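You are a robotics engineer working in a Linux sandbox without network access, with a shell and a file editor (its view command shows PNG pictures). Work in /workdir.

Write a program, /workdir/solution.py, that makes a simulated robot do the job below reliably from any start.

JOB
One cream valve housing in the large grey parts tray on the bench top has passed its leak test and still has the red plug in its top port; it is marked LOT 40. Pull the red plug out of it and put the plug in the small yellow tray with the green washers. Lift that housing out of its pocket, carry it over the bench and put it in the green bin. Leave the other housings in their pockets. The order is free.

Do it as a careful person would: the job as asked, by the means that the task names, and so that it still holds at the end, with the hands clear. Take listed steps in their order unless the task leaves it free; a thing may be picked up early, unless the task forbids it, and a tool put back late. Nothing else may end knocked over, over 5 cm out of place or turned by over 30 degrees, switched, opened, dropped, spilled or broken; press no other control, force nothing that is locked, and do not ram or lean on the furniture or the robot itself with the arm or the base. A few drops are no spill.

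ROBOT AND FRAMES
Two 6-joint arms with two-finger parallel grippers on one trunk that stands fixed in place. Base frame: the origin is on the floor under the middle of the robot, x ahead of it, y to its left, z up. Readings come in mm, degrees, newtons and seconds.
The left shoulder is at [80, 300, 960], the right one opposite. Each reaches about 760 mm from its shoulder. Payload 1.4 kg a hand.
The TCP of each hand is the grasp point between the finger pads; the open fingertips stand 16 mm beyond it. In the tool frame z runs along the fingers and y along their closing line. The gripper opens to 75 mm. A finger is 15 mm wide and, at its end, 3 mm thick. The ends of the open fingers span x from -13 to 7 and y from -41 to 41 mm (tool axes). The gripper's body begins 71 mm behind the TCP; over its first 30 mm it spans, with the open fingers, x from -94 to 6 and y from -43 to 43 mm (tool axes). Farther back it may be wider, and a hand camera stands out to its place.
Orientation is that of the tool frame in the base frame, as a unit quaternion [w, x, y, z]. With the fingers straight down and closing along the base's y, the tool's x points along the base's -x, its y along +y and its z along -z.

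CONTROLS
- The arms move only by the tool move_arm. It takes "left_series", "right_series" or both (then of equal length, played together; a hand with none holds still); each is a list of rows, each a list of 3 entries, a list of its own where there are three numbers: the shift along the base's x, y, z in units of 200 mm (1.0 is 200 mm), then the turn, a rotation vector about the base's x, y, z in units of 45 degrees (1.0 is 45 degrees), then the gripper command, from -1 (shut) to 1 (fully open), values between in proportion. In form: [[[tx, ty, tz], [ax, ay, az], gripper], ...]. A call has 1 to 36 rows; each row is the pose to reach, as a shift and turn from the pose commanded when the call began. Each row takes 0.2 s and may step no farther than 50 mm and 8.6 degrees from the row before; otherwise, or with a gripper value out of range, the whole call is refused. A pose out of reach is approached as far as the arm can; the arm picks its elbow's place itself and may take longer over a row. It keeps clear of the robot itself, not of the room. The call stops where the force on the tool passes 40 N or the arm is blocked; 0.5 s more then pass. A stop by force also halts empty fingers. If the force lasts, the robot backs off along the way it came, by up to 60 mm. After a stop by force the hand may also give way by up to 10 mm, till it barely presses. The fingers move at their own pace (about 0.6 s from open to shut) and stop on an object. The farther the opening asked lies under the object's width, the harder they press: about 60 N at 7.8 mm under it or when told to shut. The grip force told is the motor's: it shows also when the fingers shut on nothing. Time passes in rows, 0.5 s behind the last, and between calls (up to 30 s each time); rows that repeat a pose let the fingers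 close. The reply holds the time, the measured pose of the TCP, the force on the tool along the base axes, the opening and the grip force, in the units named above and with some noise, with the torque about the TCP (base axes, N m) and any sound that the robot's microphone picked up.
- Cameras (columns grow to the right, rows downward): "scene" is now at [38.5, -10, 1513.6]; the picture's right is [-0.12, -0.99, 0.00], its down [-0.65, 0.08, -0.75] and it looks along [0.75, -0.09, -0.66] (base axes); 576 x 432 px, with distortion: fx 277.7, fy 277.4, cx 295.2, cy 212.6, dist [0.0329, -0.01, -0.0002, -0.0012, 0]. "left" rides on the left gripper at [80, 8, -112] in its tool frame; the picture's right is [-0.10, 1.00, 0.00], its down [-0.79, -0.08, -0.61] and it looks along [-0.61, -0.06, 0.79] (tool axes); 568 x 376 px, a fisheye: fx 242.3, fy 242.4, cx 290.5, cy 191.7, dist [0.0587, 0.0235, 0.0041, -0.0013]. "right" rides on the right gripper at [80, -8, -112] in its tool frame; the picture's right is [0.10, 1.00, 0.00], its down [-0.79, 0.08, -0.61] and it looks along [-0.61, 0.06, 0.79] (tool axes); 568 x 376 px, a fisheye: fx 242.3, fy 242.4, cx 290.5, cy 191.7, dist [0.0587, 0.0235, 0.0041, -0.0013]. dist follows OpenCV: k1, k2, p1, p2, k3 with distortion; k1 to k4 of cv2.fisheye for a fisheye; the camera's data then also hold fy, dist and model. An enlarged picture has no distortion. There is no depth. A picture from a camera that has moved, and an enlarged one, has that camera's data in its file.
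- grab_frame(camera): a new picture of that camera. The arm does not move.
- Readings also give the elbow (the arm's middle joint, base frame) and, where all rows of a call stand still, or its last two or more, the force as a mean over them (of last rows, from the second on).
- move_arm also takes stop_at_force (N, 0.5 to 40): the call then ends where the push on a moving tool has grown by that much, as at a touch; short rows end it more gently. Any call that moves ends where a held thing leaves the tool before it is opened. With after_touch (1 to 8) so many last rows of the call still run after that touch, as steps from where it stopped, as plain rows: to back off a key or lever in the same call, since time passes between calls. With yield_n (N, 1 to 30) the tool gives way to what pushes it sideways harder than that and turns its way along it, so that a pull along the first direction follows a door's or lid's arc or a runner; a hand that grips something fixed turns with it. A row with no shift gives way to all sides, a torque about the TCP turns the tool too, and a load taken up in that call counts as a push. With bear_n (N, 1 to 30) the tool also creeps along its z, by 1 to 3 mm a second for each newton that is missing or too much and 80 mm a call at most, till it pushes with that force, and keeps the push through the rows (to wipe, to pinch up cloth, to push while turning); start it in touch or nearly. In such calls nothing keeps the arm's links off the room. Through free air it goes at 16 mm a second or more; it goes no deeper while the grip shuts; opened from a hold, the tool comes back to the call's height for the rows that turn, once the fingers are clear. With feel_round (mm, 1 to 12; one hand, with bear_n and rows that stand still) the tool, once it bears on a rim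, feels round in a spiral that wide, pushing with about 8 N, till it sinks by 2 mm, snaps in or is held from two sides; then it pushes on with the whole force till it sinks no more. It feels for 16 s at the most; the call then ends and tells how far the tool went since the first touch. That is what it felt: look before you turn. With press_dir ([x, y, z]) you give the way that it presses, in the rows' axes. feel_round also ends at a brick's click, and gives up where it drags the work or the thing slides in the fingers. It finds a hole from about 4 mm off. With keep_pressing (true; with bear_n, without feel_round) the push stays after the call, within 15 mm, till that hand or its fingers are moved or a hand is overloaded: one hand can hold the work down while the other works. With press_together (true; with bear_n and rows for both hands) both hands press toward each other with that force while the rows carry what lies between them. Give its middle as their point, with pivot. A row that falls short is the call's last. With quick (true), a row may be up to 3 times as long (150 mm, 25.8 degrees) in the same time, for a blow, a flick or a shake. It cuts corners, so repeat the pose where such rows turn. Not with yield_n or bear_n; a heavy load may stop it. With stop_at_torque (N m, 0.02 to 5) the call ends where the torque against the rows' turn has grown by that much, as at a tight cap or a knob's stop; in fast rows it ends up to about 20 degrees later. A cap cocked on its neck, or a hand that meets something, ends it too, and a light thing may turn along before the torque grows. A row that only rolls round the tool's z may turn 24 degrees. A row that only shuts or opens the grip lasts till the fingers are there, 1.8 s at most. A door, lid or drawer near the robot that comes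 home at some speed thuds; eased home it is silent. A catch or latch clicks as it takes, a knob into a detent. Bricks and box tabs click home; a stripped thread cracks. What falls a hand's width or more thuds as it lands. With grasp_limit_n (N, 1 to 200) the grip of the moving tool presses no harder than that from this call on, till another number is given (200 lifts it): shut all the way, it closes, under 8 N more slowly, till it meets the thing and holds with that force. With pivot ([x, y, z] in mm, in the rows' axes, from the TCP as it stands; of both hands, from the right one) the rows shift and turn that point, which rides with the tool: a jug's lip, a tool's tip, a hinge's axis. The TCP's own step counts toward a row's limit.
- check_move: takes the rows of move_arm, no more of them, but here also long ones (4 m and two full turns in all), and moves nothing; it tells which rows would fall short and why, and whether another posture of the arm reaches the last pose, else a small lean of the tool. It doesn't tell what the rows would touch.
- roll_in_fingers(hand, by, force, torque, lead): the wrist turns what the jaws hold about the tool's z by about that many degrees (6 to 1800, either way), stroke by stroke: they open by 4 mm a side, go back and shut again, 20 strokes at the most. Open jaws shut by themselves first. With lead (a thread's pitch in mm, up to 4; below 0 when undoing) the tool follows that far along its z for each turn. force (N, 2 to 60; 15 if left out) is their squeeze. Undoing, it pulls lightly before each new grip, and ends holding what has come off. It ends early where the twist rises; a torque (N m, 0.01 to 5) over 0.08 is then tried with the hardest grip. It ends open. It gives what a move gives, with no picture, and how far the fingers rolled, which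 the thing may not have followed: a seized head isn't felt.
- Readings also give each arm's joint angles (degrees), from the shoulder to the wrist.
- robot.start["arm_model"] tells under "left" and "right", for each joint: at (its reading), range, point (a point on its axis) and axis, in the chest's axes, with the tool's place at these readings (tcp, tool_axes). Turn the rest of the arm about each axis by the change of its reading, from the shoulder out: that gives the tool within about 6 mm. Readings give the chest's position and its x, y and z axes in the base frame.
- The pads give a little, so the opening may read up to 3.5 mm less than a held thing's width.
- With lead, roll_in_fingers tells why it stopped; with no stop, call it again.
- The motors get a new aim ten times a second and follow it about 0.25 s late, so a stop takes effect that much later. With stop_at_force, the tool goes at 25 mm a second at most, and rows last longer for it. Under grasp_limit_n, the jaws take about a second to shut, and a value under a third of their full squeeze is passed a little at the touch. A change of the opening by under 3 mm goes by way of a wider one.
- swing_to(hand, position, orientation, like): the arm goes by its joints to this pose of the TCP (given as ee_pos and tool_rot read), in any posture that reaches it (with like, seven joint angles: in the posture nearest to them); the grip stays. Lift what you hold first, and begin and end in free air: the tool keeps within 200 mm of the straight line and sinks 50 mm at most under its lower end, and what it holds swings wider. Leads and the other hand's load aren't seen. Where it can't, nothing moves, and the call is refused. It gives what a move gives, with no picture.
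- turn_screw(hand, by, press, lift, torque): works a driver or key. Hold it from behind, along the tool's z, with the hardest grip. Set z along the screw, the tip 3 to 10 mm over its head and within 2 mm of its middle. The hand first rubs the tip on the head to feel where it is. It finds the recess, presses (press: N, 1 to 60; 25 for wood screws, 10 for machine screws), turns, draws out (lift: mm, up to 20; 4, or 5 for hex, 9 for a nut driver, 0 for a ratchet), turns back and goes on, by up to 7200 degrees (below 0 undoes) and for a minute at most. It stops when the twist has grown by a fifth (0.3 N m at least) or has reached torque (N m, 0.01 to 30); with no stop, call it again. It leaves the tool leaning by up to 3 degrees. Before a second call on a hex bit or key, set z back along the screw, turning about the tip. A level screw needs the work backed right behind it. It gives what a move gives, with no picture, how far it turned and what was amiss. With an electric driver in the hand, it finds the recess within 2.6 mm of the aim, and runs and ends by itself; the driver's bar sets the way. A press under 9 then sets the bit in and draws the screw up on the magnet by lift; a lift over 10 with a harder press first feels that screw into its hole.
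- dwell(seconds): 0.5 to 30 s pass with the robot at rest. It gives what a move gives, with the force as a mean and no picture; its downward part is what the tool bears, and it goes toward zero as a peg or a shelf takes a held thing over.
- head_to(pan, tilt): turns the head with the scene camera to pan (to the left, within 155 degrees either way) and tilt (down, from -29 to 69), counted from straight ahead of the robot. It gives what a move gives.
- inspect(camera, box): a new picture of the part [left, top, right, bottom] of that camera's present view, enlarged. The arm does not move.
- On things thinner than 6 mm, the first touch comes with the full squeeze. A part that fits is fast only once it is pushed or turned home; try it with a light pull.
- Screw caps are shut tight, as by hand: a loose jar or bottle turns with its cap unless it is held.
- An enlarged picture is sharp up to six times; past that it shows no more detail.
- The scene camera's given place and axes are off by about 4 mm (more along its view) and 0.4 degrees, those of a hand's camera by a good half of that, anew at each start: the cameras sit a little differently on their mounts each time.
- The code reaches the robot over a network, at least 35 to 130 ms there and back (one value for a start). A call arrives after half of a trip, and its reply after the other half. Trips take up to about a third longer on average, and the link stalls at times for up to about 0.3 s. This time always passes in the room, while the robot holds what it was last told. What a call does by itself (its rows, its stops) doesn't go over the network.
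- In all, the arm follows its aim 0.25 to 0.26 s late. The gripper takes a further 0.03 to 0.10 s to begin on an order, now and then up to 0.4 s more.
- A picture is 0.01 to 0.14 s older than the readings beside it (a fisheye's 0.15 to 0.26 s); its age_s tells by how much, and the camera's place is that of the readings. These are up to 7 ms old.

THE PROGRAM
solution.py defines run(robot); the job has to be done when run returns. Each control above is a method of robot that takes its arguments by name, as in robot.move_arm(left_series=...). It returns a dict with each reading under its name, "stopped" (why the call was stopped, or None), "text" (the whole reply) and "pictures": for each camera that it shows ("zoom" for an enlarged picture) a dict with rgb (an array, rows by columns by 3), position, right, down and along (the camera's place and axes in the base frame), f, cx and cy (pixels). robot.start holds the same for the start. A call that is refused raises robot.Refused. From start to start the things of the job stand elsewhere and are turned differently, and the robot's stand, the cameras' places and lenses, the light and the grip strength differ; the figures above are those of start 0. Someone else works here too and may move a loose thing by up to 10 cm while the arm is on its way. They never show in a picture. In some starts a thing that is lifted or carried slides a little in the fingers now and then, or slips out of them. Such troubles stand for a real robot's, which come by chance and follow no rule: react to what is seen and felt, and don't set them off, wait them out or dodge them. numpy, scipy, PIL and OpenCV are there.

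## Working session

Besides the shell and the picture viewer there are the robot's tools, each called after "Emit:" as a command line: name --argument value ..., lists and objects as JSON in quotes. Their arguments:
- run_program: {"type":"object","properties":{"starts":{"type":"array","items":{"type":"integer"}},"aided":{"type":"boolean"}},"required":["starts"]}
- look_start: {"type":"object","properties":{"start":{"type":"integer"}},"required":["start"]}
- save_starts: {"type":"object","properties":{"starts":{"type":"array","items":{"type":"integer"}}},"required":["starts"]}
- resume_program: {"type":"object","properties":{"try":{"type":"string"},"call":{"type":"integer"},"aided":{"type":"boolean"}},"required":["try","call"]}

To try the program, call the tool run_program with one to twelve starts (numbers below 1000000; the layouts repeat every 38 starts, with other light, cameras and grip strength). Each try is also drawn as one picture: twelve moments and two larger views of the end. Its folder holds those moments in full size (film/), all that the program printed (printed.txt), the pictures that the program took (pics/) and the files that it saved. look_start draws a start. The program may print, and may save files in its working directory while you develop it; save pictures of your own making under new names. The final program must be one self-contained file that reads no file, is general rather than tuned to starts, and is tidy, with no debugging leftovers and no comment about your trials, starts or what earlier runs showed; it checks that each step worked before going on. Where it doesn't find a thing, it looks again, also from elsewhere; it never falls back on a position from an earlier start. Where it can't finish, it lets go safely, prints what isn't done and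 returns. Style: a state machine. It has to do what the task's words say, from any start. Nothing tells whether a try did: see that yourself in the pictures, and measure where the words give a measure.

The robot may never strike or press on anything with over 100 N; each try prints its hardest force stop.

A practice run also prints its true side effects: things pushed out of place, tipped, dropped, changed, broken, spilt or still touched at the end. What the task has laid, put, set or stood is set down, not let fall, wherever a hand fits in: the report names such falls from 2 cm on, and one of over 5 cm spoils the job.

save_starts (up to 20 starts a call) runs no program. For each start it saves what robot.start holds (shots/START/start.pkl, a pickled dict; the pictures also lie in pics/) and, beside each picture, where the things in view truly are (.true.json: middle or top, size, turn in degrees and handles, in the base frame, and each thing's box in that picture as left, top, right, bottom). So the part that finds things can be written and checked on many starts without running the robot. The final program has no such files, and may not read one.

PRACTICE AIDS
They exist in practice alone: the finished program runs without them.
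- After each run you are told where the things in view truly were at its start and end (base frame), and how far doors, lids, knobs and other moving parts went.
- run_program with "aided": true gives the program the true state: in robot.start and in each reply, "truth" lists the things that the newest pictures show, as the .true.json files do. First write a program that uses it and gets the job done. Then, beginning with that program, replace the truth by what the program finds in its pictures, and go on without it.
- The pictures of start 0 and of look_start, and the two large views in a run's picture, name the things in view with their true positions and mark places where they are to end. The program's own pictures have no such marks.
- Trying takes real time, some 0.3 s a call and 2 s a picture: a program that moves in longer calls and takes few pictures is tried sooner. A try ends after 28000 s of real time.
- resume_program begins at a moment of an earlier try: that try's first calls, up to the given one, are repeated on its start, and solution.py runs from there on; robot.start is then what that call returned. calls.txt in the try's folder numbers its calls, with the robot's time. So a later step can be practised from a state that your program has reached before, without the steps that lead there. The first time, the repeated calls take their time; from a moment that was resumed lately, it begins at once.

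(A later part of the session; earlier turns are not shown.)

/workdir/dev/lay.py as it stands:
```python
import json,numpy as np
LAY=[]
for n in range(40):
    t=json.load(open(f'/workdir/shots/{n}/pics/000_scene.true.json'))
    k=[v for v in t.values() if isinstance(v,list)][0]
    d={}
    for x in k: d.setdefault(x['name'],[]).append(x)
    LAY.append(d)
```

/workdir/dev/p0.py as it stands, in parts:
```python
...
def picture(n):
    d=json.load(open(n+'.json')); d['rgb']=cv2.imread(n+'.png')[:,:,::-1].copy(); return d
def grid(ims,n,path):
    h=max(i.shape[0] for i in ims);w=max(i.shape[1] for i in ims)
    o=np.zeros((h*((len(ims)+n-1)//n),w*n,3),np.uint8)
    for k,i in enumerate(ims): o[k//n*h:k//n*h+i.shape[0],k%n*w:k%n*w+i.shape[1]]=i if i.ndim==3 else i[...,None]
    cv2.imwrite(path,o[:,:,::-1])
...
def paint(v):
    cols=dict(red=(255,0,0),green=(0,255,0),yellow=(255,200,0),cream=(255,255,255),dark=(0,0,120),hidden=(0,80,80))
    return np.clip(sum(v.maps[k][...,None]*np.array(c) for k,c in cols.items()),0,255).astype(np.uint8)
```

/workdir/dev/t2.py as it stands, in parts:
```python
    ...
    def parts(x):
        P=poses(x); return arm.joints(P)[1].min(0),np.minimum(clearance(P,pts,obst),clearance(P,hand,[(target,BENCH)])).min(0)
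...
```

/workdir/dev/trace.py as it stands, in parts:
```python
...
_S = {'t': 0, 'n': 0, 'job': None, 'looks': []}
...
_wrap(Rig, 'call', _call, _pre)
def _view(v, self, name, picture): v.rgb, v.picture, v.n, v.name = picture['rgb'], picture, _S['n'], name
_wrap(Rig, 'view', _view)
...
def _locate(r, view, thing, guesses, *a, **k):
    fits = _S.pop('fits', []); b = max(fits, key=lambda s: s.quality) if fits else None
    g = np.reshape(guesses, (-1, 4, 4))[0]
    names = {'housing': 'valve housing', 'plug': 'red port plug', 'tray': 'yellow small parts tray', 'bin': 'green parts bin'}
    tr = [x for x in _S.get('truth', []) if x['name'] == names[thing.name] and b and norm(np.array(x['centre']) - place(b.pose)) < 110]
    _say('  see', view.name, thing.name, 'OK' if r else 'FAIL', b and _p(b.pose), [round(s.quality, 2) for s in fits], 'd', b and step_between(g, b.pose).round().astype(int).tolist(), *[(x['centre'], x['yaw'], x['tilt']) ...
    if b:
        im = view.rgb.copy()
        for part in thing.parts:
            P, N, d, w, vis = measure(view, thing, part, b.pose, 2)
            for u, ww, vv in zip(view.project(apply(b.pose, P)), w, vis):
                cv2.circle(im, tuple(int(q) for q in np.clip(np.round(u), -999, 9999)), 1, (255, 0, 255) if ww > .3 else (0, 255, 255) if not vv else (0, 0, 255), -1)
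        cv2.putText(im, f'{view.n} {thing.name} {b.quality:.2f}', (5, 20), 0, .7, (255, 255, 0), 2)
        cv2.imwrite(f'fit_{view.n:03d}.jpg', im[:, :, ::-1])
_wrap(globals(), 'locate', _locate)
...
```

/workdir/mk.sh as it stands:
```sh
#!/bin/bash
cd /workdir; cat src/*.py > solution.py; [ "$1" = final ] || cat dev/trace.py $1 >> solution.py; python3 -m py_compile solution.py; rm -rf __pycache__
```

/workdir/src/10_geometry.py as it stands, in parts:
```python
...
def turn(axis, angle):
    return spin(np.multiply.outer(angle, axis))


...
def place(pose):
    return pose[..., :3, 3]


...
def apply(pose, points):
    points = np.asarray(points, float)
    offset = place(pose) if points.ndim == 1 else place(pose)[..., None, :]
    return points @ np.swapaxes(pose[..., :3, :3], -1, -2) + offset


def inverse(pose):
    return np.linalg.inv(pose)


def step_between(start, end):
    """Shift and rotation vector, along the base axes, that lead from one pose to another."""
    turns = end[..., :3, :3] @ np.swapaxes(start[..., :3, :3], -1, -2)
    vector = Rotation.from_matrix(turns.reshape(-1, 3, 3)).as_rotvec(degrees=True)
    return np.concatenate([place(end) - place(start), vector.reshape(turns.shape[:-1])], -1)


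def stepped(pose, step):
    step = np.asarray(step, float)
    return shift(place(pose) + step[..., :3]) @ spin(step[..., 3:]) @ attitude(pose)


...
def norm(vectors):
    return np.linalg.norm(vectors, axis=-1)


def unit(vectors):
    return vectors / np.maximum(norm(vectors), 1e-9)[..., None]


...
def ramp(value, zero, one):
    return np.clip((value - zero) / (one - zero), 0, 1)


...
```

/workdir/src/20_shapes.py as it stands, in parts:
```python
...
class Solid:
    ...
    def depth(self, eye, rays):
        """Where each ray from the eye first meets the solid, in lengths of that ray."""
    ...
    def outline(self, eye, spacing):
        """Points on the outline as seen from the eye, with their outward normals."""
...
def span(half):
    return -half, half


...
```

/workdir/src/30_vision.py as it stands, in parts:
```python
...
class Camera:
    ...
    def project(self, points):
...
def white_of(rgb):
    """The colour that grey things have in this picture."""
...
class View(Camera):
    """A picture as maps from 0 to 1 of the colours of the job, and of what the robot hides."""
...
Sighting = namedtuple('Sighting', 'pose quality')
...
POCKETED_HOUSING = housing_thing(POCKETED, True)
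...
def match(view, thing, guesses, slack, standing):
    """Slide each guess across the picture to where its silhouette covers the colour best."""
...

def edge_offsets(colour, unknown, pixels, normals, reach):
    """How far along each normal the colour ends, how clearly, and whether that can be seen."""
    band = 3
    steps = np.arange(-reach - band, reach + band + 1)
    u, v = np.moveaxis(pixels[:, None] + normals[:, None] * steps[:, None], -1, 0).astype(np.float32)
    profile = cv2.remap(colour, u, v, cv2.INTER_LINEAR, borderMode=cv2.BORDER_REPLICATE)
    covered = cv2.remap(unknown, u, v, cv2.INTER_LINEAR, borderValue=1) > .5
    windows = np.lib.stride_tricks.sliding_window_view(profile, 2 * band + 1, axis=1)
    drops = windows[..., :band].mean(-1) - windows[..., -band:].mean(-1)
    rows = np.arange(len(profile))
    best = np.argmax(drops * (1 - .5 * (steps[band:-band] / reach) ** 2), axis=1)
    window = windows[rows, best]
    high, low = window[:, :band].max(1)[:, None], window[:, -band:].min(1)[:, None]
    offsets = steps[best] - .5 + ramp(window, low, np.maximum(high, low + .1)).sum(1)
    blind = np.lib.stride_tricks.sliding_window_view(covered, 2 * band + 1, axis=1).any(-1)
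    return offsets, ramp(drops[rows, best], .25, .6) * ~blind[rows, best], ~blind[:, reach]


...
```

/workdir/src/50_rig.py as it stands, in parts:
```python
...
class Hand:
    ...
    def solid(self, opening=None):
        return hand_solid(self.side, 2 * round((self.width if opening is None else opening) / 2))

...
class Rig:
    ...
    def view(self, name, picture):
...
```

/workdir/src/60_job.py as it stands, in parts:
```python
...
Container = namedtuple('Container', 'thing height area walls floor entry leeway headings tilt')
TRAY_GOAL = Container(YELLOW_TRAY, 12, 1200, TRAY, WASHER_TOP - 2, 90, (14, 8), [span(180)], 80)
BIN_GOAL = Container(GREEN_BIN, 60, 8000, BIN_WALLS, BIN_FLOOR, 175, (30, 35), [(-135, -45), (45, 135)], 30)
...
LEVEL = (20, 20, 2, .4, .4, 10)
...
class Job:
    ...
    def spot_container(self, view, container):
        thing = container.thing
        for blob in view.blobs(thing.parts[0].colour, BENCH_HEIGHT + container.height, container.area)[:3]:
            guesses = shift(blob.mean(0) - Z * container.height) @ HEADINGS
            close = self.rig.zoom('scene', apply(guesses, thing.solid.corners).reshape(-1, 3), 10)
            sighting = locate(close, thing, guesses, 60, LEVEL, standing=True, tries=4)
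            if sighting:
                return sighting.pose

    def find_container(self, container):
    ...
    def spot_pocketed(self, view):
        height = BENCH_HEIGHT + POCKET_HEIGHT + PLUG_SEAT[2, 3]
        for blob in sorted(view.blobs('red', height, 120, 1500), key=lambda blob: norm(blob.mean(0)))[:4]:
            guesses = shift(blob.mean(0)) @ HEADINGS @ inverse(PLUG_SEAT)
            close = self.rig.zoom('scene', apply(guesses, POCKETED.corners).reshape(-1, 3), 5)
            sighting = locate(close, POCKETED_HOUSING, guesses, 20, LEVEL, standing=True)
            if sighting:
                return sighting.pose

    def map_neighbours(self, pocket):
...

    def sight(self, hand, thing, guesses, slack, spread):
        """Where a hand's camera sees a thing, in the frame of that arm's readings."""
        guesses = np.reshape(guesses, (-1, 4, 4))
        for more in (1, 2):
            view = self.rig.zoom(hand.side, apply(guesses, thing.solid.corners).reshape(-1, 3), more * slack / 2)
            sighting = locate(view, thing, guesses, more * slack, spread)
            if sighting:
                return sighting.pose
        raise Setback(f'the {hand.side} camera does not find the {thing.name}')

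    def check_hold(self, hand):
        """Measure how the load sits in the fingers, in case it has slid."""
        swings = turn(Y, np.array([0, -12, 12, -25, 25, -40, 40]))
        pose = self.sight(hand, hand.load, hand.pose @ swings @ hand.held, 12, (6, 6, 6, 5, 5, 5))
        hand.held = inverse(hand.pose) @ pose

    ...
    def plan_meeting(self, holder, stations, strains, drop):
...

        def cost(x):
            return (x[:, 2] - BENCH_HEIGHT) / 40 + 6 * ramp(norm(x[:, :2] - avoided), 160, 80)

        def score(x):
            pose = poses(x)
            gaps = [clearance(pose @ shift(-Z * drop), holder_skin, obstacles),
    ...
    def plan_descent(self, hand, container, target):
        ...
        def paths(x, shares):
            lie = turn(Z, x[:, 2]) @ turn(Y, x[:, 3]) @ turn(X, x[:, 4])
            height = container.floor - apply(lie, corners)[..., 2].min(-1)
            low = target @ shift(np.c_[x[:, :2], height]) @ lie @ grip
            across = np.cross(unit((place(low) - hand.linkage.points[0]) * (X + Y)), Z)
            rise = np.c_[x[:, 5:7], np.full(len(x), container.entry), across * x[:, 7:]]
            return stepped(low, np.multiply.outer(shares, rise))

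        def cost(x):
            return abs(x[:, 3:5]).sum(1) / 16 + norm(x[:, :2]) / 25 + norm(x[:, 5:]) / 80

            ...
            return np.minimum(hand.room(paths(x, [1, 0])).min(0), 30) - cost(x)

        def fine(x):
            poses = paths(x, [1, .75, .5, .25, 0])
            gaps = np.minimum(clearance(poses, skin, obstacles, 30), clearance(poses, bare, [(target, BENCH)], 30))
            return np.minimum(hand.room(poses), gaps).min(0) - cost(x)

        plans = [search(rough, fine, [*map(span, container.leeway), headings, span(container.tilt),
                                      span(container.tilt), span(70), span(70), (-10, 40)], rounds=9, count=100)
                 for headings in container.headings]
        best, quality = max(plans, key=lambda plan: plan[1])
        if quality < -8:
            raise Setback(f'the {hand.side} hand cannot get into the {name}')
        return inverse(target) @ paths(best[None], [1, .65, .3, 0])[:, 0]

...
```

View /workdir/runs/014_start0/film.png

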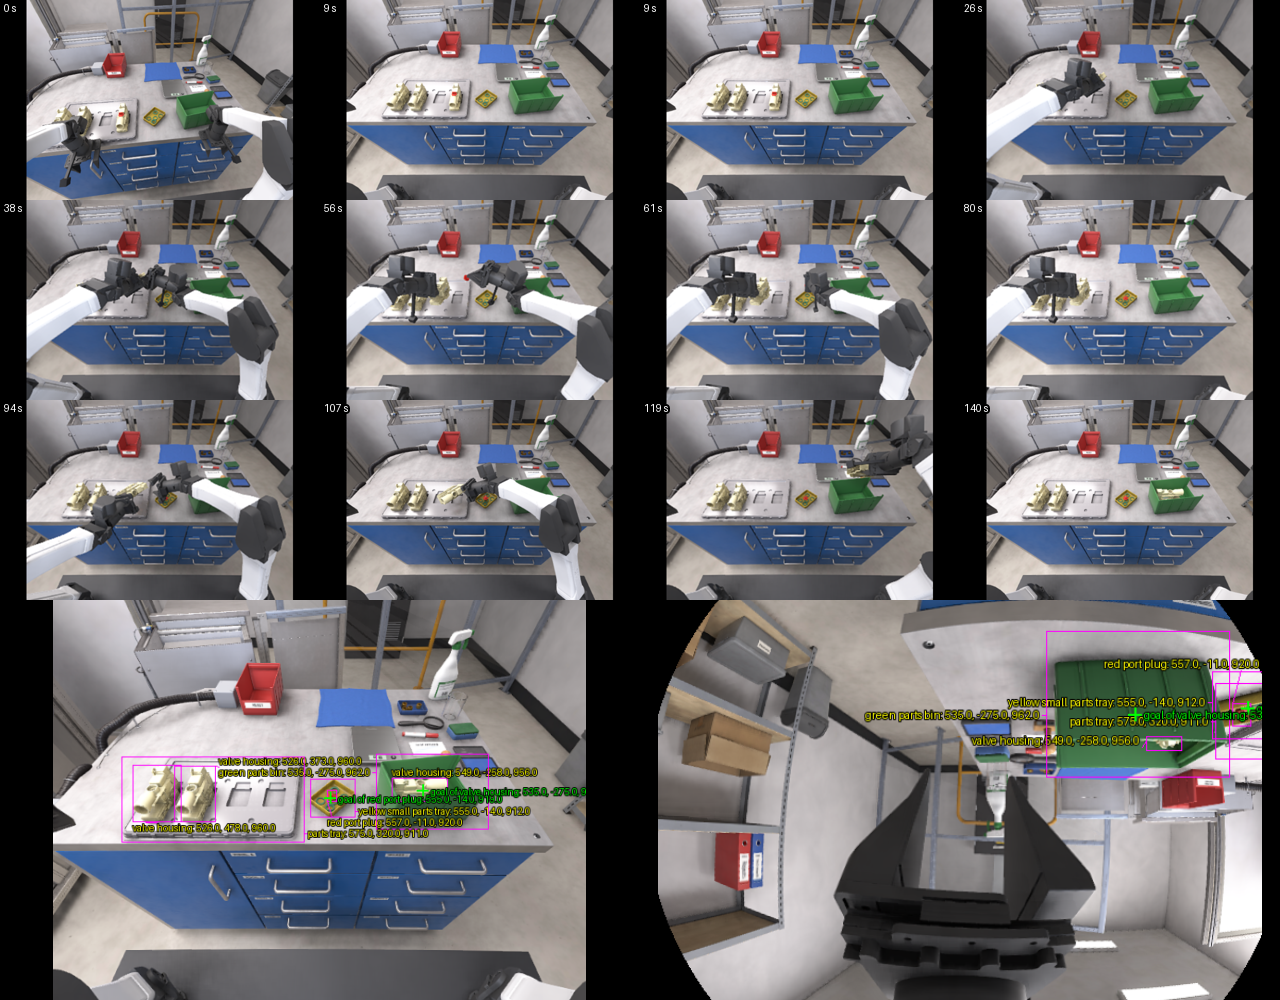

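```bash
cd /workdir
cat > dev/sheet.py <<'E'
import sys,cv2,glob,numpy as np
run=glob.glob(f'/workdir/runs/{sys.argv[1]}*')[0]; ns=sys.argv[2:]
fs=[f'{run}/fit_{int(n):03d}.jpg' if n.isdigit() else glob.glob(f'{run}/{n}*')[-1] for n in ns] or sorted(glob.glob(run+'/fit_*.jpg'))
k=min(len(fs),4 if len(fs)>6 or len(fs)==4 else 3) if len(fs)<13 else 6; s=min(568,1560//k)
o=np.zeros((s*((len(fs)+k-1)//k),s*k,3),np.uint8)
for i,f in enumerate(fs):
    im=cv2.imread(f); r=s/max(im.shape[:2]); im=cv2.resize(im,None,fx=r,fy=r,interpolation=cv2.INTER_AREA)[:s,:s]
    o[i//k*s:i//k*s+im.shape[0],i%k*s:i%k*s+im.shape[1]]=im
cv2.imwrite('/workdir/pics/sheet.png',o)
E
sed -i 's/\[round(s.quality, 2) for s in fits\]/[round(float(s.quality), 2) for s in fits]/' dev/trace.py
python3 dev/sheet.py 014_start0 16 20 27 56 62 68 96 110
```

```text
(no output)
```

View /workdir/pics/sheet.png

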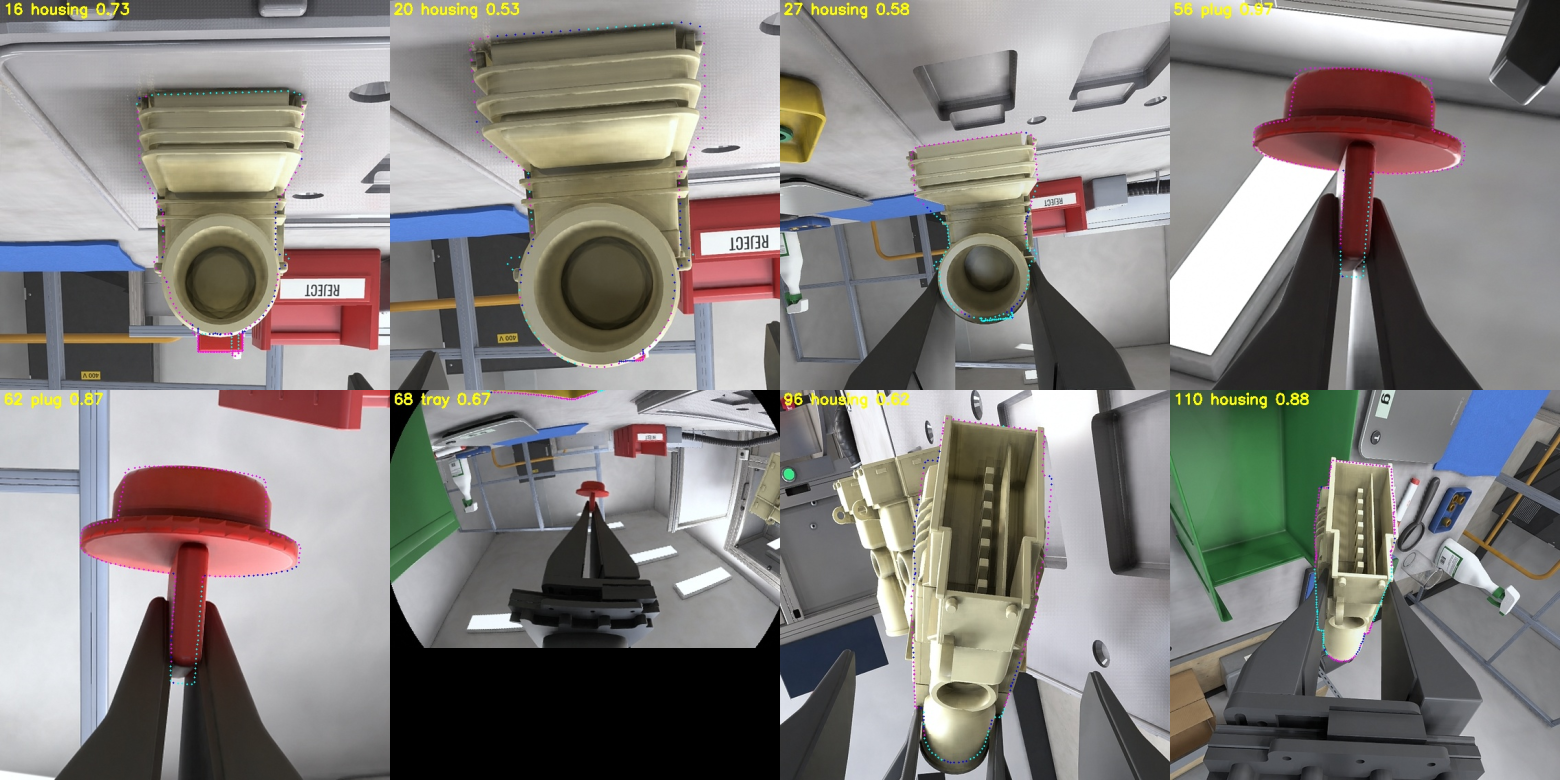

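```bash
cd /workdir && ls runs/014_start0/pics | grep png | tr '\n' ' '; cat dev/shapeopt.py | head -50; cat > dev/v1.py <<'E'
exec(open('/workdir/dev/p0.py').read())
r='runs/014_start0/pics/'
w=white_of(picture(r+'015_left')['rgb']); print(w.round(3).tolist())
ims=[]
for n in ('016','020','027'):
    p=picture(r+n+'_zoom'); v=View(p,w); ims+=[p['rgb'],paint(v)]
grid([cv2.resize(i,None,fx=.8,fy=.8,interpolation=cv2.INTER_AREA) for i in ims[::2]+ims[1::2]],3,'pics/sheet.png')
E
python3 dev/v1.py
```

```text
000_left.png 000_right.png 000_scene.png 007_scene.png 008_zoom.png 009_scene.png 010_scene.png 011_zoom.png 012_scene.png 013_zoom.png 016_left.png 017_zoom.png 022_zoom.png 030_zoom.png 037_right.png 038_zoom.png 041_zoom.png 044_zoom.png 048_zoom.png 064_zoom.png 067_scene.png 068_zoom.png 071_zoom.png 074_right.png 078_right.png 082_zoom.png 085_zoom.png 093_zoom.png 102_zoom.png 105_zoom.png 111_zoom.png 121_zoom.png 122_scene.png 123_zoom.png 128_zoom.png 130_zoom.png 135_zoom.png 142_zoom.png 146_zoom.png def render(c,T,pieces,k=1):
    H,W=c.rgb.shape[:2]; m=np.zeros((H*2,W*2),np.uint8)
    for P in pieces:
        uv=(c.project(apply(T,P))+.5)*2-.5
        h=cv2.convexHull(np.clip(uv*16,-1e6,1e6).astype(np.int32))
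        cv2.fillConvexPoly(m,h,255,cv2.LINE_8,4)
    return cv2.resize(m,(W,H),interpolation=cv2.INTER_AREA)/np.float32(255)Traceback (most recent call last):
  File "/workdir/dev/v1.py", line 3, in <module>
    w=white_of(picture(r+'015_left')['rgb']); print(w.round(3).tolist())
               ~~~~~~~^^^^^^^^^^^^^^
  File "<string>", line 10, in picture
FileNotFoundError: [Errno 2] No such file or directory: 'runs/014_start0/pics/015_left.json'
```

View /workdir/pics/sheet.png

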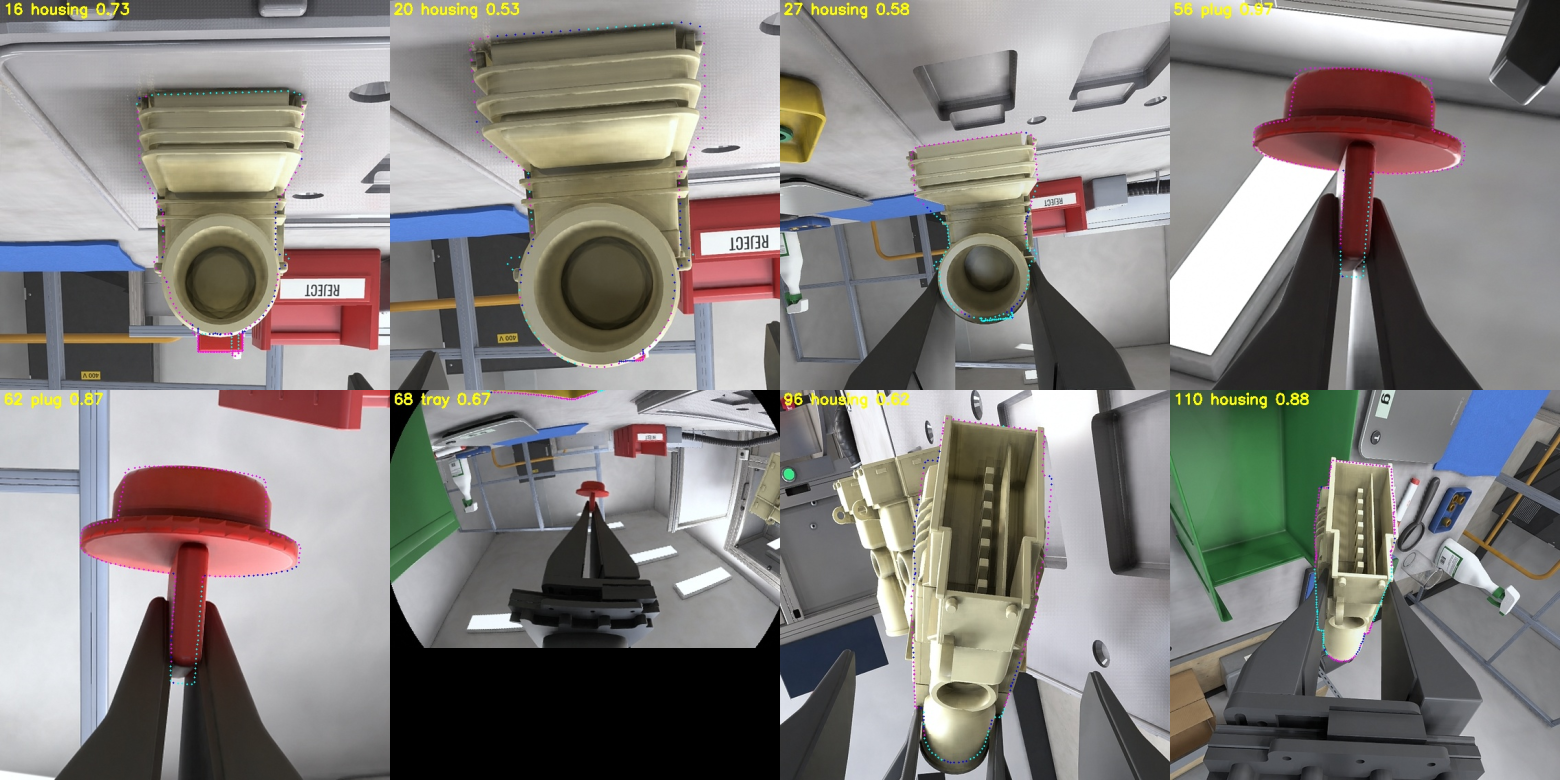

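```bash
cd /workdir && sed -n 1,26p runs/014_start0/calls.txt | cut -c1-110; tail -1 runs/014_start0/calls.txt | cut -c1-100; sed -i "s/015_left/016_left/; s/('016','020','027')/('017','022','030')/" dev/v1.py; python3 dev/v1.py
```

```text
1 1.4 s move_arm
2 2.7 s move_arm
3 5.4 s move_arm
4 7.5 s move_arm
5 8.7 s head_to
6 8.7 s grab_frame
7 8.8 s inspect
8 9.0 s grab_frame
9 9.1 s grab_frame
10 9.2 s inspect
11 9.3 s grab_frame
12 9.4 s inspect
13 12.1 s move_arm
14 13.1 s dwell
15 13.2 s grab_frame
16 13.2 s inspect
17 14.7 s move_arm
18 15.4 s move_arm
19 16.4 s dwell
20 16.5 s inspect
21 18.1 s move_arm
22 18.9 s move_arm
23 19.6 s move_arm
24 21.0 s move_arm
25 22.9 s move_arm
26 23.9 s dwell
133 140.2 s move_arm
[0.998, 0.998, 1.004]
```

View /workdir/pics/sheet.png

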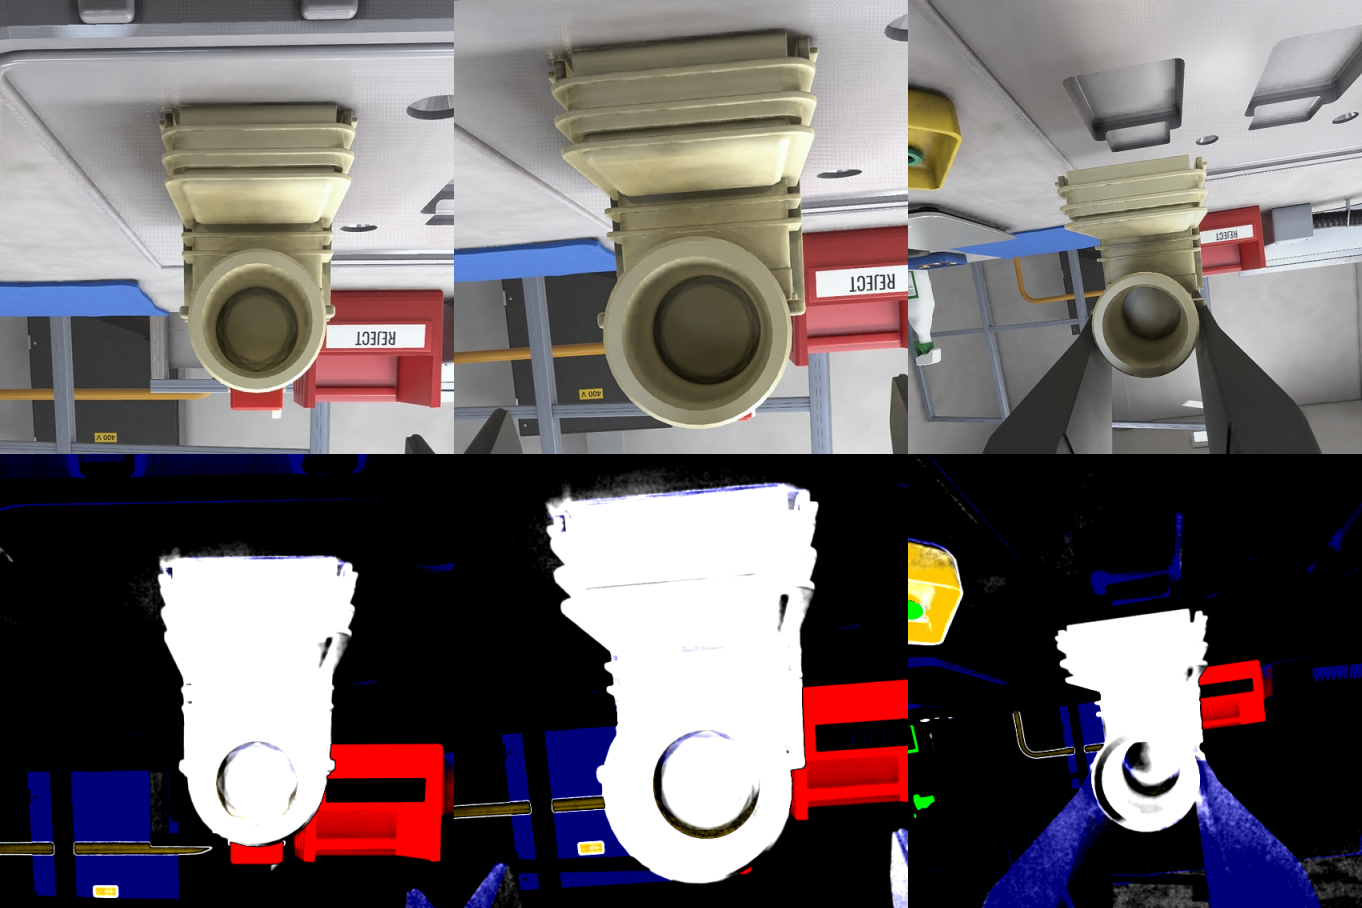

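```bash
cd /workdir && python3 - <<'E'
s=open('src/30_vision.py').read()
a=s.index("def edge_offsets"); 
s=s[:a]+'''def profiles(field, pixels, normals, length, border):
    """Samples of a map along each normal, as windows of seven pixels."""
    steps = np.arange(-length - 3, length + 4)
    u, v = np.moveaxis(pixels[:, None] + normals[:, None] * steps[:, None], -1, 0).astype(np.float32)
    samples = cv2.remap(field, u, v, cv2.INTER_LINEAR, borderValue=border)
    return np.lib.stride_tricks.sliding_window_view(samples, 7, axis=1)


def measure(view, thing, part, pose, reach):
    """Outline points and normals in the thing's frame; for each, how far out the colour ends,
    how clear that edge is, and whether nothing may stand in front of it."""
    eye = apply(inverse(pose), place(view.pose))
    points, normals = part.solid.outline(eye, part.spacing)
    if part is not thing.parts[0]:
        free = thing.solid.depth(eye, points + .7 * normals - eye) > 1
        points, normals = points[free], normals[free]
    if not len(points):
        return points, normals, np.zeros(0), np.zeros(0), np.zeros(0, bool)
    pixels = view.project(apply(pose, points))
    outward = (view.project(apply(pose, points + .2 * normals)) - pixels) / .2
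    length = int(np.clip(reach * np.median(norm(outward)), 3, 150))
    colour, hidden, unknown = (profiles(field, pixels, unit(outward), length, border) for field, border in (
        (view.maps[part.edge_colour], 0), (view.maps['hidden'], 1), (view.unknown(part), 1)))

    steps, rows = np.arange(-length, length + 1), np.arange(len(points))
    drops = colour[..., :3].mean(-1) - colour[..., 4:].mean(-1)
    best = np.argmax(drops * (1 - .5 * (steps / length) ** 2), axis=1)
    window = colour[rows, best]
    high, low = window[:, :3].max(1)[:, None], window[:, 4:].min(1)[:, None]
    offsets = steps[best] - 3.5 + ramp(window, low, np.maximum(high, low + .1)).sum(1)
    offsets /= np.maximum(norm(outward), 1e-3)
    doubtful = (hidden[rows, best].max(1) > .5) | ((unknown[rows, best].max(1) > .5) & (offsets < -1.5))
    clearness = ramp(drops[rows, best], .25, .6) * ~doubtful
    return points, normals, offsets, clearness, unknown[:, length].max(1) < .5


def fit(view, thing, expected, spread):
    """Refine a pose by its outline. Spread is the doubt about the expected pose, along the thing's axes."""
    pose, stiffness = expected, 1 / np.asarray(spread, float) ** 2
    for reach in (10, 7, 5, 4, 3, 2, 2):
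        found = [measure(view, thing, part, pose, reach) for part in thing.parts]
        points, normals, offsets, clearness, visible = (np.concatenate(column) for column in zip(*found))
        slopes = np.c_[normals, np.radians(np.cross(points, normals))]
        drift, step, noise = step_between(inverse(pose) @ expected, np.eye(4)), np.zeros(6), max(reach / 4, .5)
        for _ in range(4):
            trust = clearness / (1 + ((offsets - slopes @ step) / noise) ** 2) / (3 * noise) ** 2
            step = np.linalg.solve(slopes.T @ (slopes * trust[:, None]) + np.diag(stiffness),
                                   slopes.T @ (trust * offsets) - stiffness * drift)
        pose = pose @ stepped(np.eye(4), step)
    agreeing = (clearness > .3) & (abs(offsets - slopes @ step) < 2)
    return Sighting(pose, agreeing.sum() / max((visible | agreeing).sum(), .4 * len(visible), 1))


def locate(view, thing, guesses, slack, spread, standing=False, tries=3, loyalty=0):
    """The pose of a thing near any of the guesses, or None. Loyalty is the quality that
    a sighting has to gain for each degree that it is turned from the first guess."""
    guesses = np.reshape(guesses, (-1, 4, 4))
    starts = match(view, thing, guesses, slack, standing)[:tries]
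    sightings = [s for s in (fit(view, thing, start, spread) for start in starts) if s.quality > .5]
    if sightings:
        return max(sightings, key=lambda s: s.quality - loyalty * norm(step_between(guesses[0], s.pose)[3:])).pose
'''
open('src/30_vision.py','w').write(s)
s=open('src/60_job.py').read()
s=s.replace('''            sighting = locate(close, thing, guesses, 60, LEVEL, standing=True, tries=4)
            if sighting:
                return sighting.pose
''','''            pose = locate(close, thing, guesses, 60, LEVEL, standing=True, tries=4)
            if pose is not None:
                return pose
''').replace('''            sighting = locate(close, POCKETED_HOUSING, guesses, 20, LEVEL, standing=True)
            if sighting:
                return sighting.pose
''','''            pose = locate(close, POCKETED_HOUSING, guesses, 20, LEVEL, standing=True)
            if pose is not None:
                return pose
''').replace('''            sighting = locate(view, thing, guesses, more * slack, spread)
            if sighting:
                return sighting.pose
''','''            pose = locate(view, thing, guesses, more * slack, spread, tries=len(guesses), loyalty=loyalty)
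            if pose is not None:
                return pose
''').replace("def sight(self, hand, thing, guesses, slack, spread):","def sight(self, hand, thing, guesses, slack, spread, loyalty=0):")
s=s.replace("turn(Y, np.array([0, -12, 12, -25, 25, -40, 40]))","turn(Y, np.array([0, -10, 10, -20, 20, -32, 32]))").replace("hand.held, 12, (6, 6, 6, 5, 5, 5))","hand.held, 12, (4, 4, 4, 1, 1, 1), loyalty=.006)")
s=s.replace('''        def cost(x):
            return abs(x[:, 3:5]).sum(1) / 16 + norm(x[:, :2]) / 25 + norm(x[:, 5:]) / 80
''','''        def cost(x):
            sight = apply(inverse(paths(x, 1.) @ hand.mount), apply(target, Z * container.height))
            aside = np.degrees(np.arctan2(abs(sight[:, :2]), sight[:, 2:])) - (40, 24)
            return abs(x[:, 3:5]).sum(1) / 16 + norm(x[:, :2]) / 25 + norm(x[:, 5:]) / 80 + np.maximum(aside, 0).sum(1) / 4
''').replace("span(70), span(70), (-10, 40)]","span(100), span(100), (-10, 40)]").replace("WASHER_TOP - 2, 90,","WASHER_TOP - 2, 80,")
open('src/60_job.py','w').write(s)
s=open('dev/trace.py').read()
s=s.replace("'OK' if r else 'FAIL'","'OK' if r is not None else 'FAIL'").replace("    g = np.reshape(guesses","    if r is not None: b = [s for s in fits if s.pose is r][0]\n    g = np.reshape(guesses")
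s=s.replace("        cv2.imwrite(f'fit_","        _pk.dump(dict(picture=view.picture, white=view.white, hidden=view.maps['hidden'] > .5, name=thing.name, parts=len(thing.parts), pocket=thing is POCKETED_HOUSING, pose=b.pose, q=b.quality, guesses=guesses, args=(a, k), cam=view.name, truth=tr[:1]), open(f'fit_{view.n:03d}.pkl', 'wb'))\n        cv2.imwrite(f'fit_")
s=s.replace("v.rgb, v.picture, v.n, v.name = picture['rgb'], picture, _S['n'], name","v.rgb, v.picture, v.n, v.name, v.white = picture['rgb'], picture, _S['n'], name, self.whites[name]")
open('dev/trace.py','w').write(s)
E
./mk.sh; df -h /workdir | tail -1
```

```text
/dev/vda        252G  1.7G   80G   3% /
```

Emit:
run_program --starts '[2,5,30,35]' --aided true

```text
start 2: the program crashed; ended at 71 s after 71 calls; force stops 0; side effects: housing plugged is still touched; housing plugged/cap is still touched; picture: runs/015_start2/film.png
truly, at the start (base frame, mm): valve housing middle [476.0, 113.0, 960.0], turned 0.0 degrees; red port plug middle [471.0, 113.0, 993.0], turned 0.0 degrees; yellow small parts tray middle [557.0, -93.0, 912.0], turned 92.0 degrees; green parts bin middle [448.0, -339.0, 962.0], turned -140.0 degrees; valve housing middle [476.0, 323.0, 960.0], turned 0.0 degrees; valve housing middle [476.0, 428.0, 960.0], turned 0.0 degrees; parts tray middle [525.0, 270.0, 911.0], turned 90.0 degrees; top spares drawer middle [517.0, -413.0, 762.0], slid to 0.0 (shut 0.0, open 400.0); rubber stamp middle [650.0, -435.0, 939.0], turned -90.0 degrees; top tool drawer middle [517.0, 32.0, 762.0], slid to 0.0 (shut 0.0, open 400.0)
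truly, at the end (base frame, mm): valve housing middle [447.0, 181.0, 1034.0], turned -12.0 degrees; red port plug middle [409.0, 12.0, 1144.0], turned -33.0 degrees; yellow small parts tray middle [557.0, -93.0, 912.0], turned 92.0 degrees; green parts bin middle [448.0, -339.0, 962.0], turned -140.0 degrees; valve housing middle [476.0, 323.0, 960.0], turned 0.0 degrees; parts tray middle [525.0, 270.0, 911.0], turned 90.0 degrees; valve housing middle [476.0, 428.0, 960.0], turned 0.0 degrees; top tool drawer middle [517.0, 32.0, 762.0], slid to 0.0 (shut 0.0, open 400.0)
truly, parts that move: top spares drawer slides from 0 (shut) to 400 (open) mm: 0 at the start, 0 to 0 on the way, 0 at the end; top tool drawer slides from 0 (shut) to 400 (open) mm: 0 at the start, 0 to 0 on the way, 0 at the end; second tool drawer slides from 0 (shut) to 400 (open) mm: 0 at the start, 0 to 0 on the way, 0 at the end
Traceback (most recent call last):
  File "solution.py", line 1041, in run
    Job(robot).run()
    ~~~~~~~~~~~~~~^^
  File "solution.py", line 1037, in run
    state = getattr(self, state)()
  File "solution.py", line 1059, in g
    try: r = f(*a, **k)
             ~^^^^^^^^^
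  File "solution.py", line 1009, in stow_plug
    self.set_down(self.right, TRAY_GOAL)
    ~~~~~~~~~~~~~^^^^^^^^^^^^^^^^^^^^^^^
  File "solution.py", line 939, in set_down
    self.find_container(container)
    ~~~~~~~~~~~~~~~~~~~^^^^^^^^^^^
  File "solution.py", line 800, in find_container
    raise Setback(f'the {name} is nowhere to be seen')
<run_path>.Setback: the tray is nowhere to be seen

start 5: the program crashed; ended at 0 s after 0 calls; force stops 0; side effects: none; picture: runs/015_start5/film.png
truly, at the start (base frame, mm): valve housing middle [576.0, 213.0, 960.0], turned 0.0 degrees; red port plug middle [571.0, 213.0, 993.0], turned 0.0 degrees; yellow small parts tray middle [618.0, -16.0, 912.0], turned -93.0 degrees; green parts bin middle [566.0, -257.0, 962.0], turned -176.0 degrees; valve housing middle [576.0, 423.0, 960.0], turned 0.0 degrees; parts tray middle [625.0, 370.0, 911.0], turned 90.0 degrees; valve housing middle [576.0, 528.0, 960.0], turned 0.0 degrees; top tool drawer middle [617.0, 132.0, 762.0], slid to 0.0 (shut 0.0, open 400.0); top spares drawer middle [617.0, -313.0, 762.0], slid to 0.0 (shut 0.0, open 400.0); fibre sealing washer middle [602.0, 16.0, 908.0], turned -93.0 degrees; fibre sealing washer middle [641.0, 13.0, 905.0], turned -93.0 degrees; fibre sealing washer middle [610.0, -12.0, 905.0], turned -93.0 degrees; second tool drawer middle [611.0, 132.0, 589.0], slid to 0.0 (shut 0.0, open 400.0); fibre sealing washer middle [633.0, -47.0, 908.0], turned -93.0 degrees; second spares drawer middle [611.0, -313.0, 589.0], slid to 0.0 (shut 0.0, open 400.0)
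truly, at the end (base frame, mm): valve housing middle [576.0, 213.0, 960.0], turned 0.0 degrees; red port plug middle [571.0, 213.0, 993.0], turned 0.0 degrees; yellow small parts tray middle [618.0, -16.0, 912.0], turned -93.0 degrees; green parts bin middle [566.0, -257.0, 962.0], turned -176.0 degrees; valve housing middle [576.0, 423.0, 960.0], turned 0.0 degrees; parts tray middle [625.0, 370.0, 911.0], turned 90.0 degrees; valve housing middle [576.0, 528.0, 960.0], turned 0.0 degrees; top tool drawer middle [617.0, 132.0, 762.0], slid to 0.0 (shut 0.0, open 400.0); top spares drawer middle [617.0, -313.0, 762.0], slid to 0.0 (shut 0.0, open 400.0); fibre sealing washer middle [602.0, 16.0, 908.0], turned -93.0 degrees; fibre sealing washer middle [641.0, 13.0, 905.0], turned -93.0 degrees; fibre sealing washer middle [610.0, -12.0, 905.0], turned -93.0 degrees; second tool drawer middle [611.0, 132.0, 589.0], slid to 0.0 (shut 0.0, open 400.0); fibre sealing washer middle [633.0, -47.0, 908.0], turned -93.0 degrees; second spares drawer middle [611.0, -313.0, 589.0], slid to 0.0 (shut 0.0, open 400.0)
truly, parts that move: top tool drawer slides from 0 (shut) to 400 (open) mm: 0 at the start, 0 to 0 on the way, 0 at the end; top spares drawer slides from 0 (shut) to 400 (open) mm: 0 at the start, 0 to 0 on the way, 0 at the end; second tool drawer slides from 0 (shut) to 400 (open) mm: 0 at the start, 0 to 0 on the way, 0 at the end; second spares drawer slides from 0 (shut) to 400 (open) mm: 0 at the start, 0 to 0 on the way, 0 at the end
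Traceback (most recent call last):
  File "solution.py", line 1041, in run
    Job(robot).run()
    ~~~~~~~~~~~~~~^^
  File "solution.py", line 1037, in run
    state = getattr(self, state)()
  File "solution.py", line 1059, in g
    try: r = f(*a, **k)
             ~^^^^^^^^^
  File "solution.py", line 958, in begin
    self.rig.move(hand, shift(Z * rise) @ hand.pose, pace=40)
    ~~~~~~~~~~~~~^^^^^^^^^^^^^^^^^^^^^^^^^^^^^^^^^^^^^^^^^^^^
  File "solution.py", line 652, in move
    raise Setback(f'the {hand.side} hand cannot reach its goal')
<run_path>.Setback: the left hand cannot reach its goal

start 30: the program crashed; ended at 0 s after 0 calls; force stops 0; side effects: none; picture: runs/015_start30/film.png
truly, at the start (base frame, mm): valve housing middle [576.0, 163.0, 960.0], turned 0.0 degrees; red port plug middle [571.0, 163.0, 993.0], turned 0.0 degrees; yellow small parts tray middle [658.0, -18.0, 912.0], turned 146.0 degrees; green parts bin middle [605.0, -254.0, 962.0], turned -87.0 degrees; valve housing middle [576.0, 373.0, 960.0], turned 0.0 degrees; parts tray middle [625.0, 320.0, 911.0], turned 90.0 degrees; valve housing middle [576.0, 478.0, 960.0], turned 0.0 degrees; top tool drawer middle [617.0, 82.0, 762.0], slid to 0.0 (shut 0.0, open 400.0); top spares drawer middle [617.0, -363.0, 762.0], slid to 0.0 (shut 0.0, open 400.0); fibre sealing washer middle [647.0, 17.0, 905.0], turned 146.0 degrees; fibre sealing washer middle [624.0, -15.0, 908.0], turned 146.0 degrees; fibre sealing washer middle [666.0, -14.0, 905.0], turned 146.0 degrees; second tool drawer middle [611.0, 82.0, 589.0], slid to 0.0 (shut 0.0, open 400.0); second spares drawer middle [611.0, -363.0, 589.0], slid to 0.0 (shut 0.0, open 400.0); fibre sealing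 washer middle [694.0, -21.0, 908.0], turned 146.0 degrees; fibre sealing washer middle [671.0, -52.0, 905.0], turned 146.0 degrees
truly, at the end (base frame, mm): valve housing middle [576.0, 163.0, 960.0], turned 0.0 degrees; red port plug middle [571.0, 163.0, 993.0], turned 0.0 degrees; yellow small parts tray middle [658.0, -18.0, 912.0], turned 146.0 degrees; green parts bin middle [605.0, -254.0, 962.0], turned -87.0 degrees; valve housing middle [576.0, 373.0, 960.0], turned 0.0 degrees; parts tray middle [625.0, 320.0, 911.0], turned 90.0 degrees; valve housing middle [576.0, 478.0, 960.0], turned 0.0 degrees; top tool drawer middle [617.0, 82.0, 762.0], slid to 0.0 (shut 0.0, open 400.0); top spares drawer middle [617.0, -363.0, 762.0], slid to 0.0 (shut 0.0, open 400.0); fibre sealing washer middle [647.0, 17.0, 905.0], turned 146.0 degrees; fibre sealing washer middle [624.0, -15.0, 908.0], turned 146.0 degrees; fibre sealing washer middle [666.0, -14.0, 905.0], turned 146.0 degrees; second tool drawer middle [611.0, 82.0, 589.0], slid to 0.0 (shut 0.0, open 400.0); second spares drawer middle [611.0, -363.0, 589.0], slid to 0.0 (shut 0.0, open 400.0); fibre sealing washer middle [694.0, -21.0, 908.0], turned 146.0 degrees; fibre sealing washer middle [671.0, -52.0, 905.0], turned 146.0 degrees
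truly, parts that move: top tool drawer slides from 0 (shut) to 400 (open) mm: 0 at the start, 0 to 0 on the way, 0 at the end; top spares drawer slides from 0 (shut) to 400 (open) mm: 0 at the start, 0 to 0 on the way, 0 at the end; second tool drawer slides from 0 (shut) to 400 (open) mm: 0 at the start, 0 to 0 on the way, 0 at the end; second spares drawer slides from 0 (shut) to 400 (open) mm: 0 at the start, 0 to 0 on the way, 0 at the end
Traceback (most recent call last):
  File "solution.py", line 1041, in run
    Job(robot).run()
    ~~~~~~~~~~~~~~^^
  File "solution.py", line 1037, in run
    state = getattr(self, state)()
  File "solution.py", line 1059, in g
    try: r = f(*a, **k)
             ~^^^^^^^^^
  File "solution.py", line 958, in begin
    self.rig.move(hand, shift(Z * rise) @ hand.pose, pace=40)
    ~~~~~~~~~~~~~^^^^^^^^^^^^^^^^^^^^^^^^^^^^^^^^^^^^^^^^^^^^
  File "solution.py", line 652, in move
    raise Setback(f'the {hand.side} hand cannot reach its goal')
<run_path>.Setback: the left hand cannot reach its goal

start 35: the program ran to its end; ended at 159 s after 144 calls; force stops 0; side effects: none; picture: runs/015_start35/film.png
truly, at the start (base frame, mm): valve housing middle [526.0, 163.0, 960.0], turned 0.0 degrees; red port plug middle [521.0, 163.0, 993.0], turned 0.0 degrees; yellow small parts tray middle [489.0, -151.0, 912.0], turned -36.0 degrees; green parts bin middle [512.0, -323.0, 962.0], turned 86.0 degrees; valve housing middle [526.0, 373.0, 960.0], turned 0.0 degrees; valve housing middle [526.0, 478.0, 960.0], turned 0.0 degrees; parts tray middle [575.0, 320.0, 911.0], turned 90.0 degrees; fibre sealing washer middle [499.0, -187.0, 905.0], turned -36.0 degrees; fibre sealing washer middle [453.0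, -147.0, 908.0], turned -36.0 degrees; fibre sealing washer middle [481.0, -155.0, 905.0], turned -36.0 degrees; top tool drawer middle [567.0, 82.0, 762.0], slid to 0.0 (shut 0.0, open 400.0); fibre sealing washer middle [523.0, -155.0, 908.0], turned -36.0 degrees; top spares drawer middle [567.0, -363.0, 762.0], slid to 0.0 (shut 0.0, open 400.0); fibre sealing washer middle [477.0, -116.0, 905.0], turned -36.0 degrees
truly, at the end (base frame, mm): valve housing middle [528.0, -327.0, 955.0], turned 177.0 degrees; red port plug middle [490.0, -150.0, 920.0], turned -96.0 degrees; yellow small parts tray middle [489.0, -151.0, 912.0], turned -36.0 degrees; green parts bin middle [512.0, -323.0, 962.0], turned 86.0 degrees; valve housing middle [526.0, 478.0, 960.0], turned 0.0 degrees; valve housing middle [526.0, 373.0, 960.0], turned 0.0 degrees; parts tray middle [575.0, 320.0, 911.0], turned 90.0 degrees; fibre sealing washer middle [499.0, -187.0, 905.0], turned -36.0 degrees; fibre sealing washer middle [453.0, -147.0, 908.0], turned -36.0 degrees; fibre sealing washer middle [450.0, -147.0, 905.0], turned -36.0 degrees
truly, parts that move: top tool drawer slides from 0 (shut) to 400 (open) mm: 0 at the start, 0 to 0 on the way, 0 at the end; top spares drawer slides from 0 (shut) to 400 (open) mm: 0 at the start, 0 to 0 on the way, 0 at the end; second tool drawer slides from 0 (shut) to 400 (open) mm: 0 at the start, 0 to 0 on the way, 0 at the end; parts scale tare button slides from 0 (shut) to 2 (open) mm: -0 at the start, -0 to -0 on the way, -0 at the end
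```

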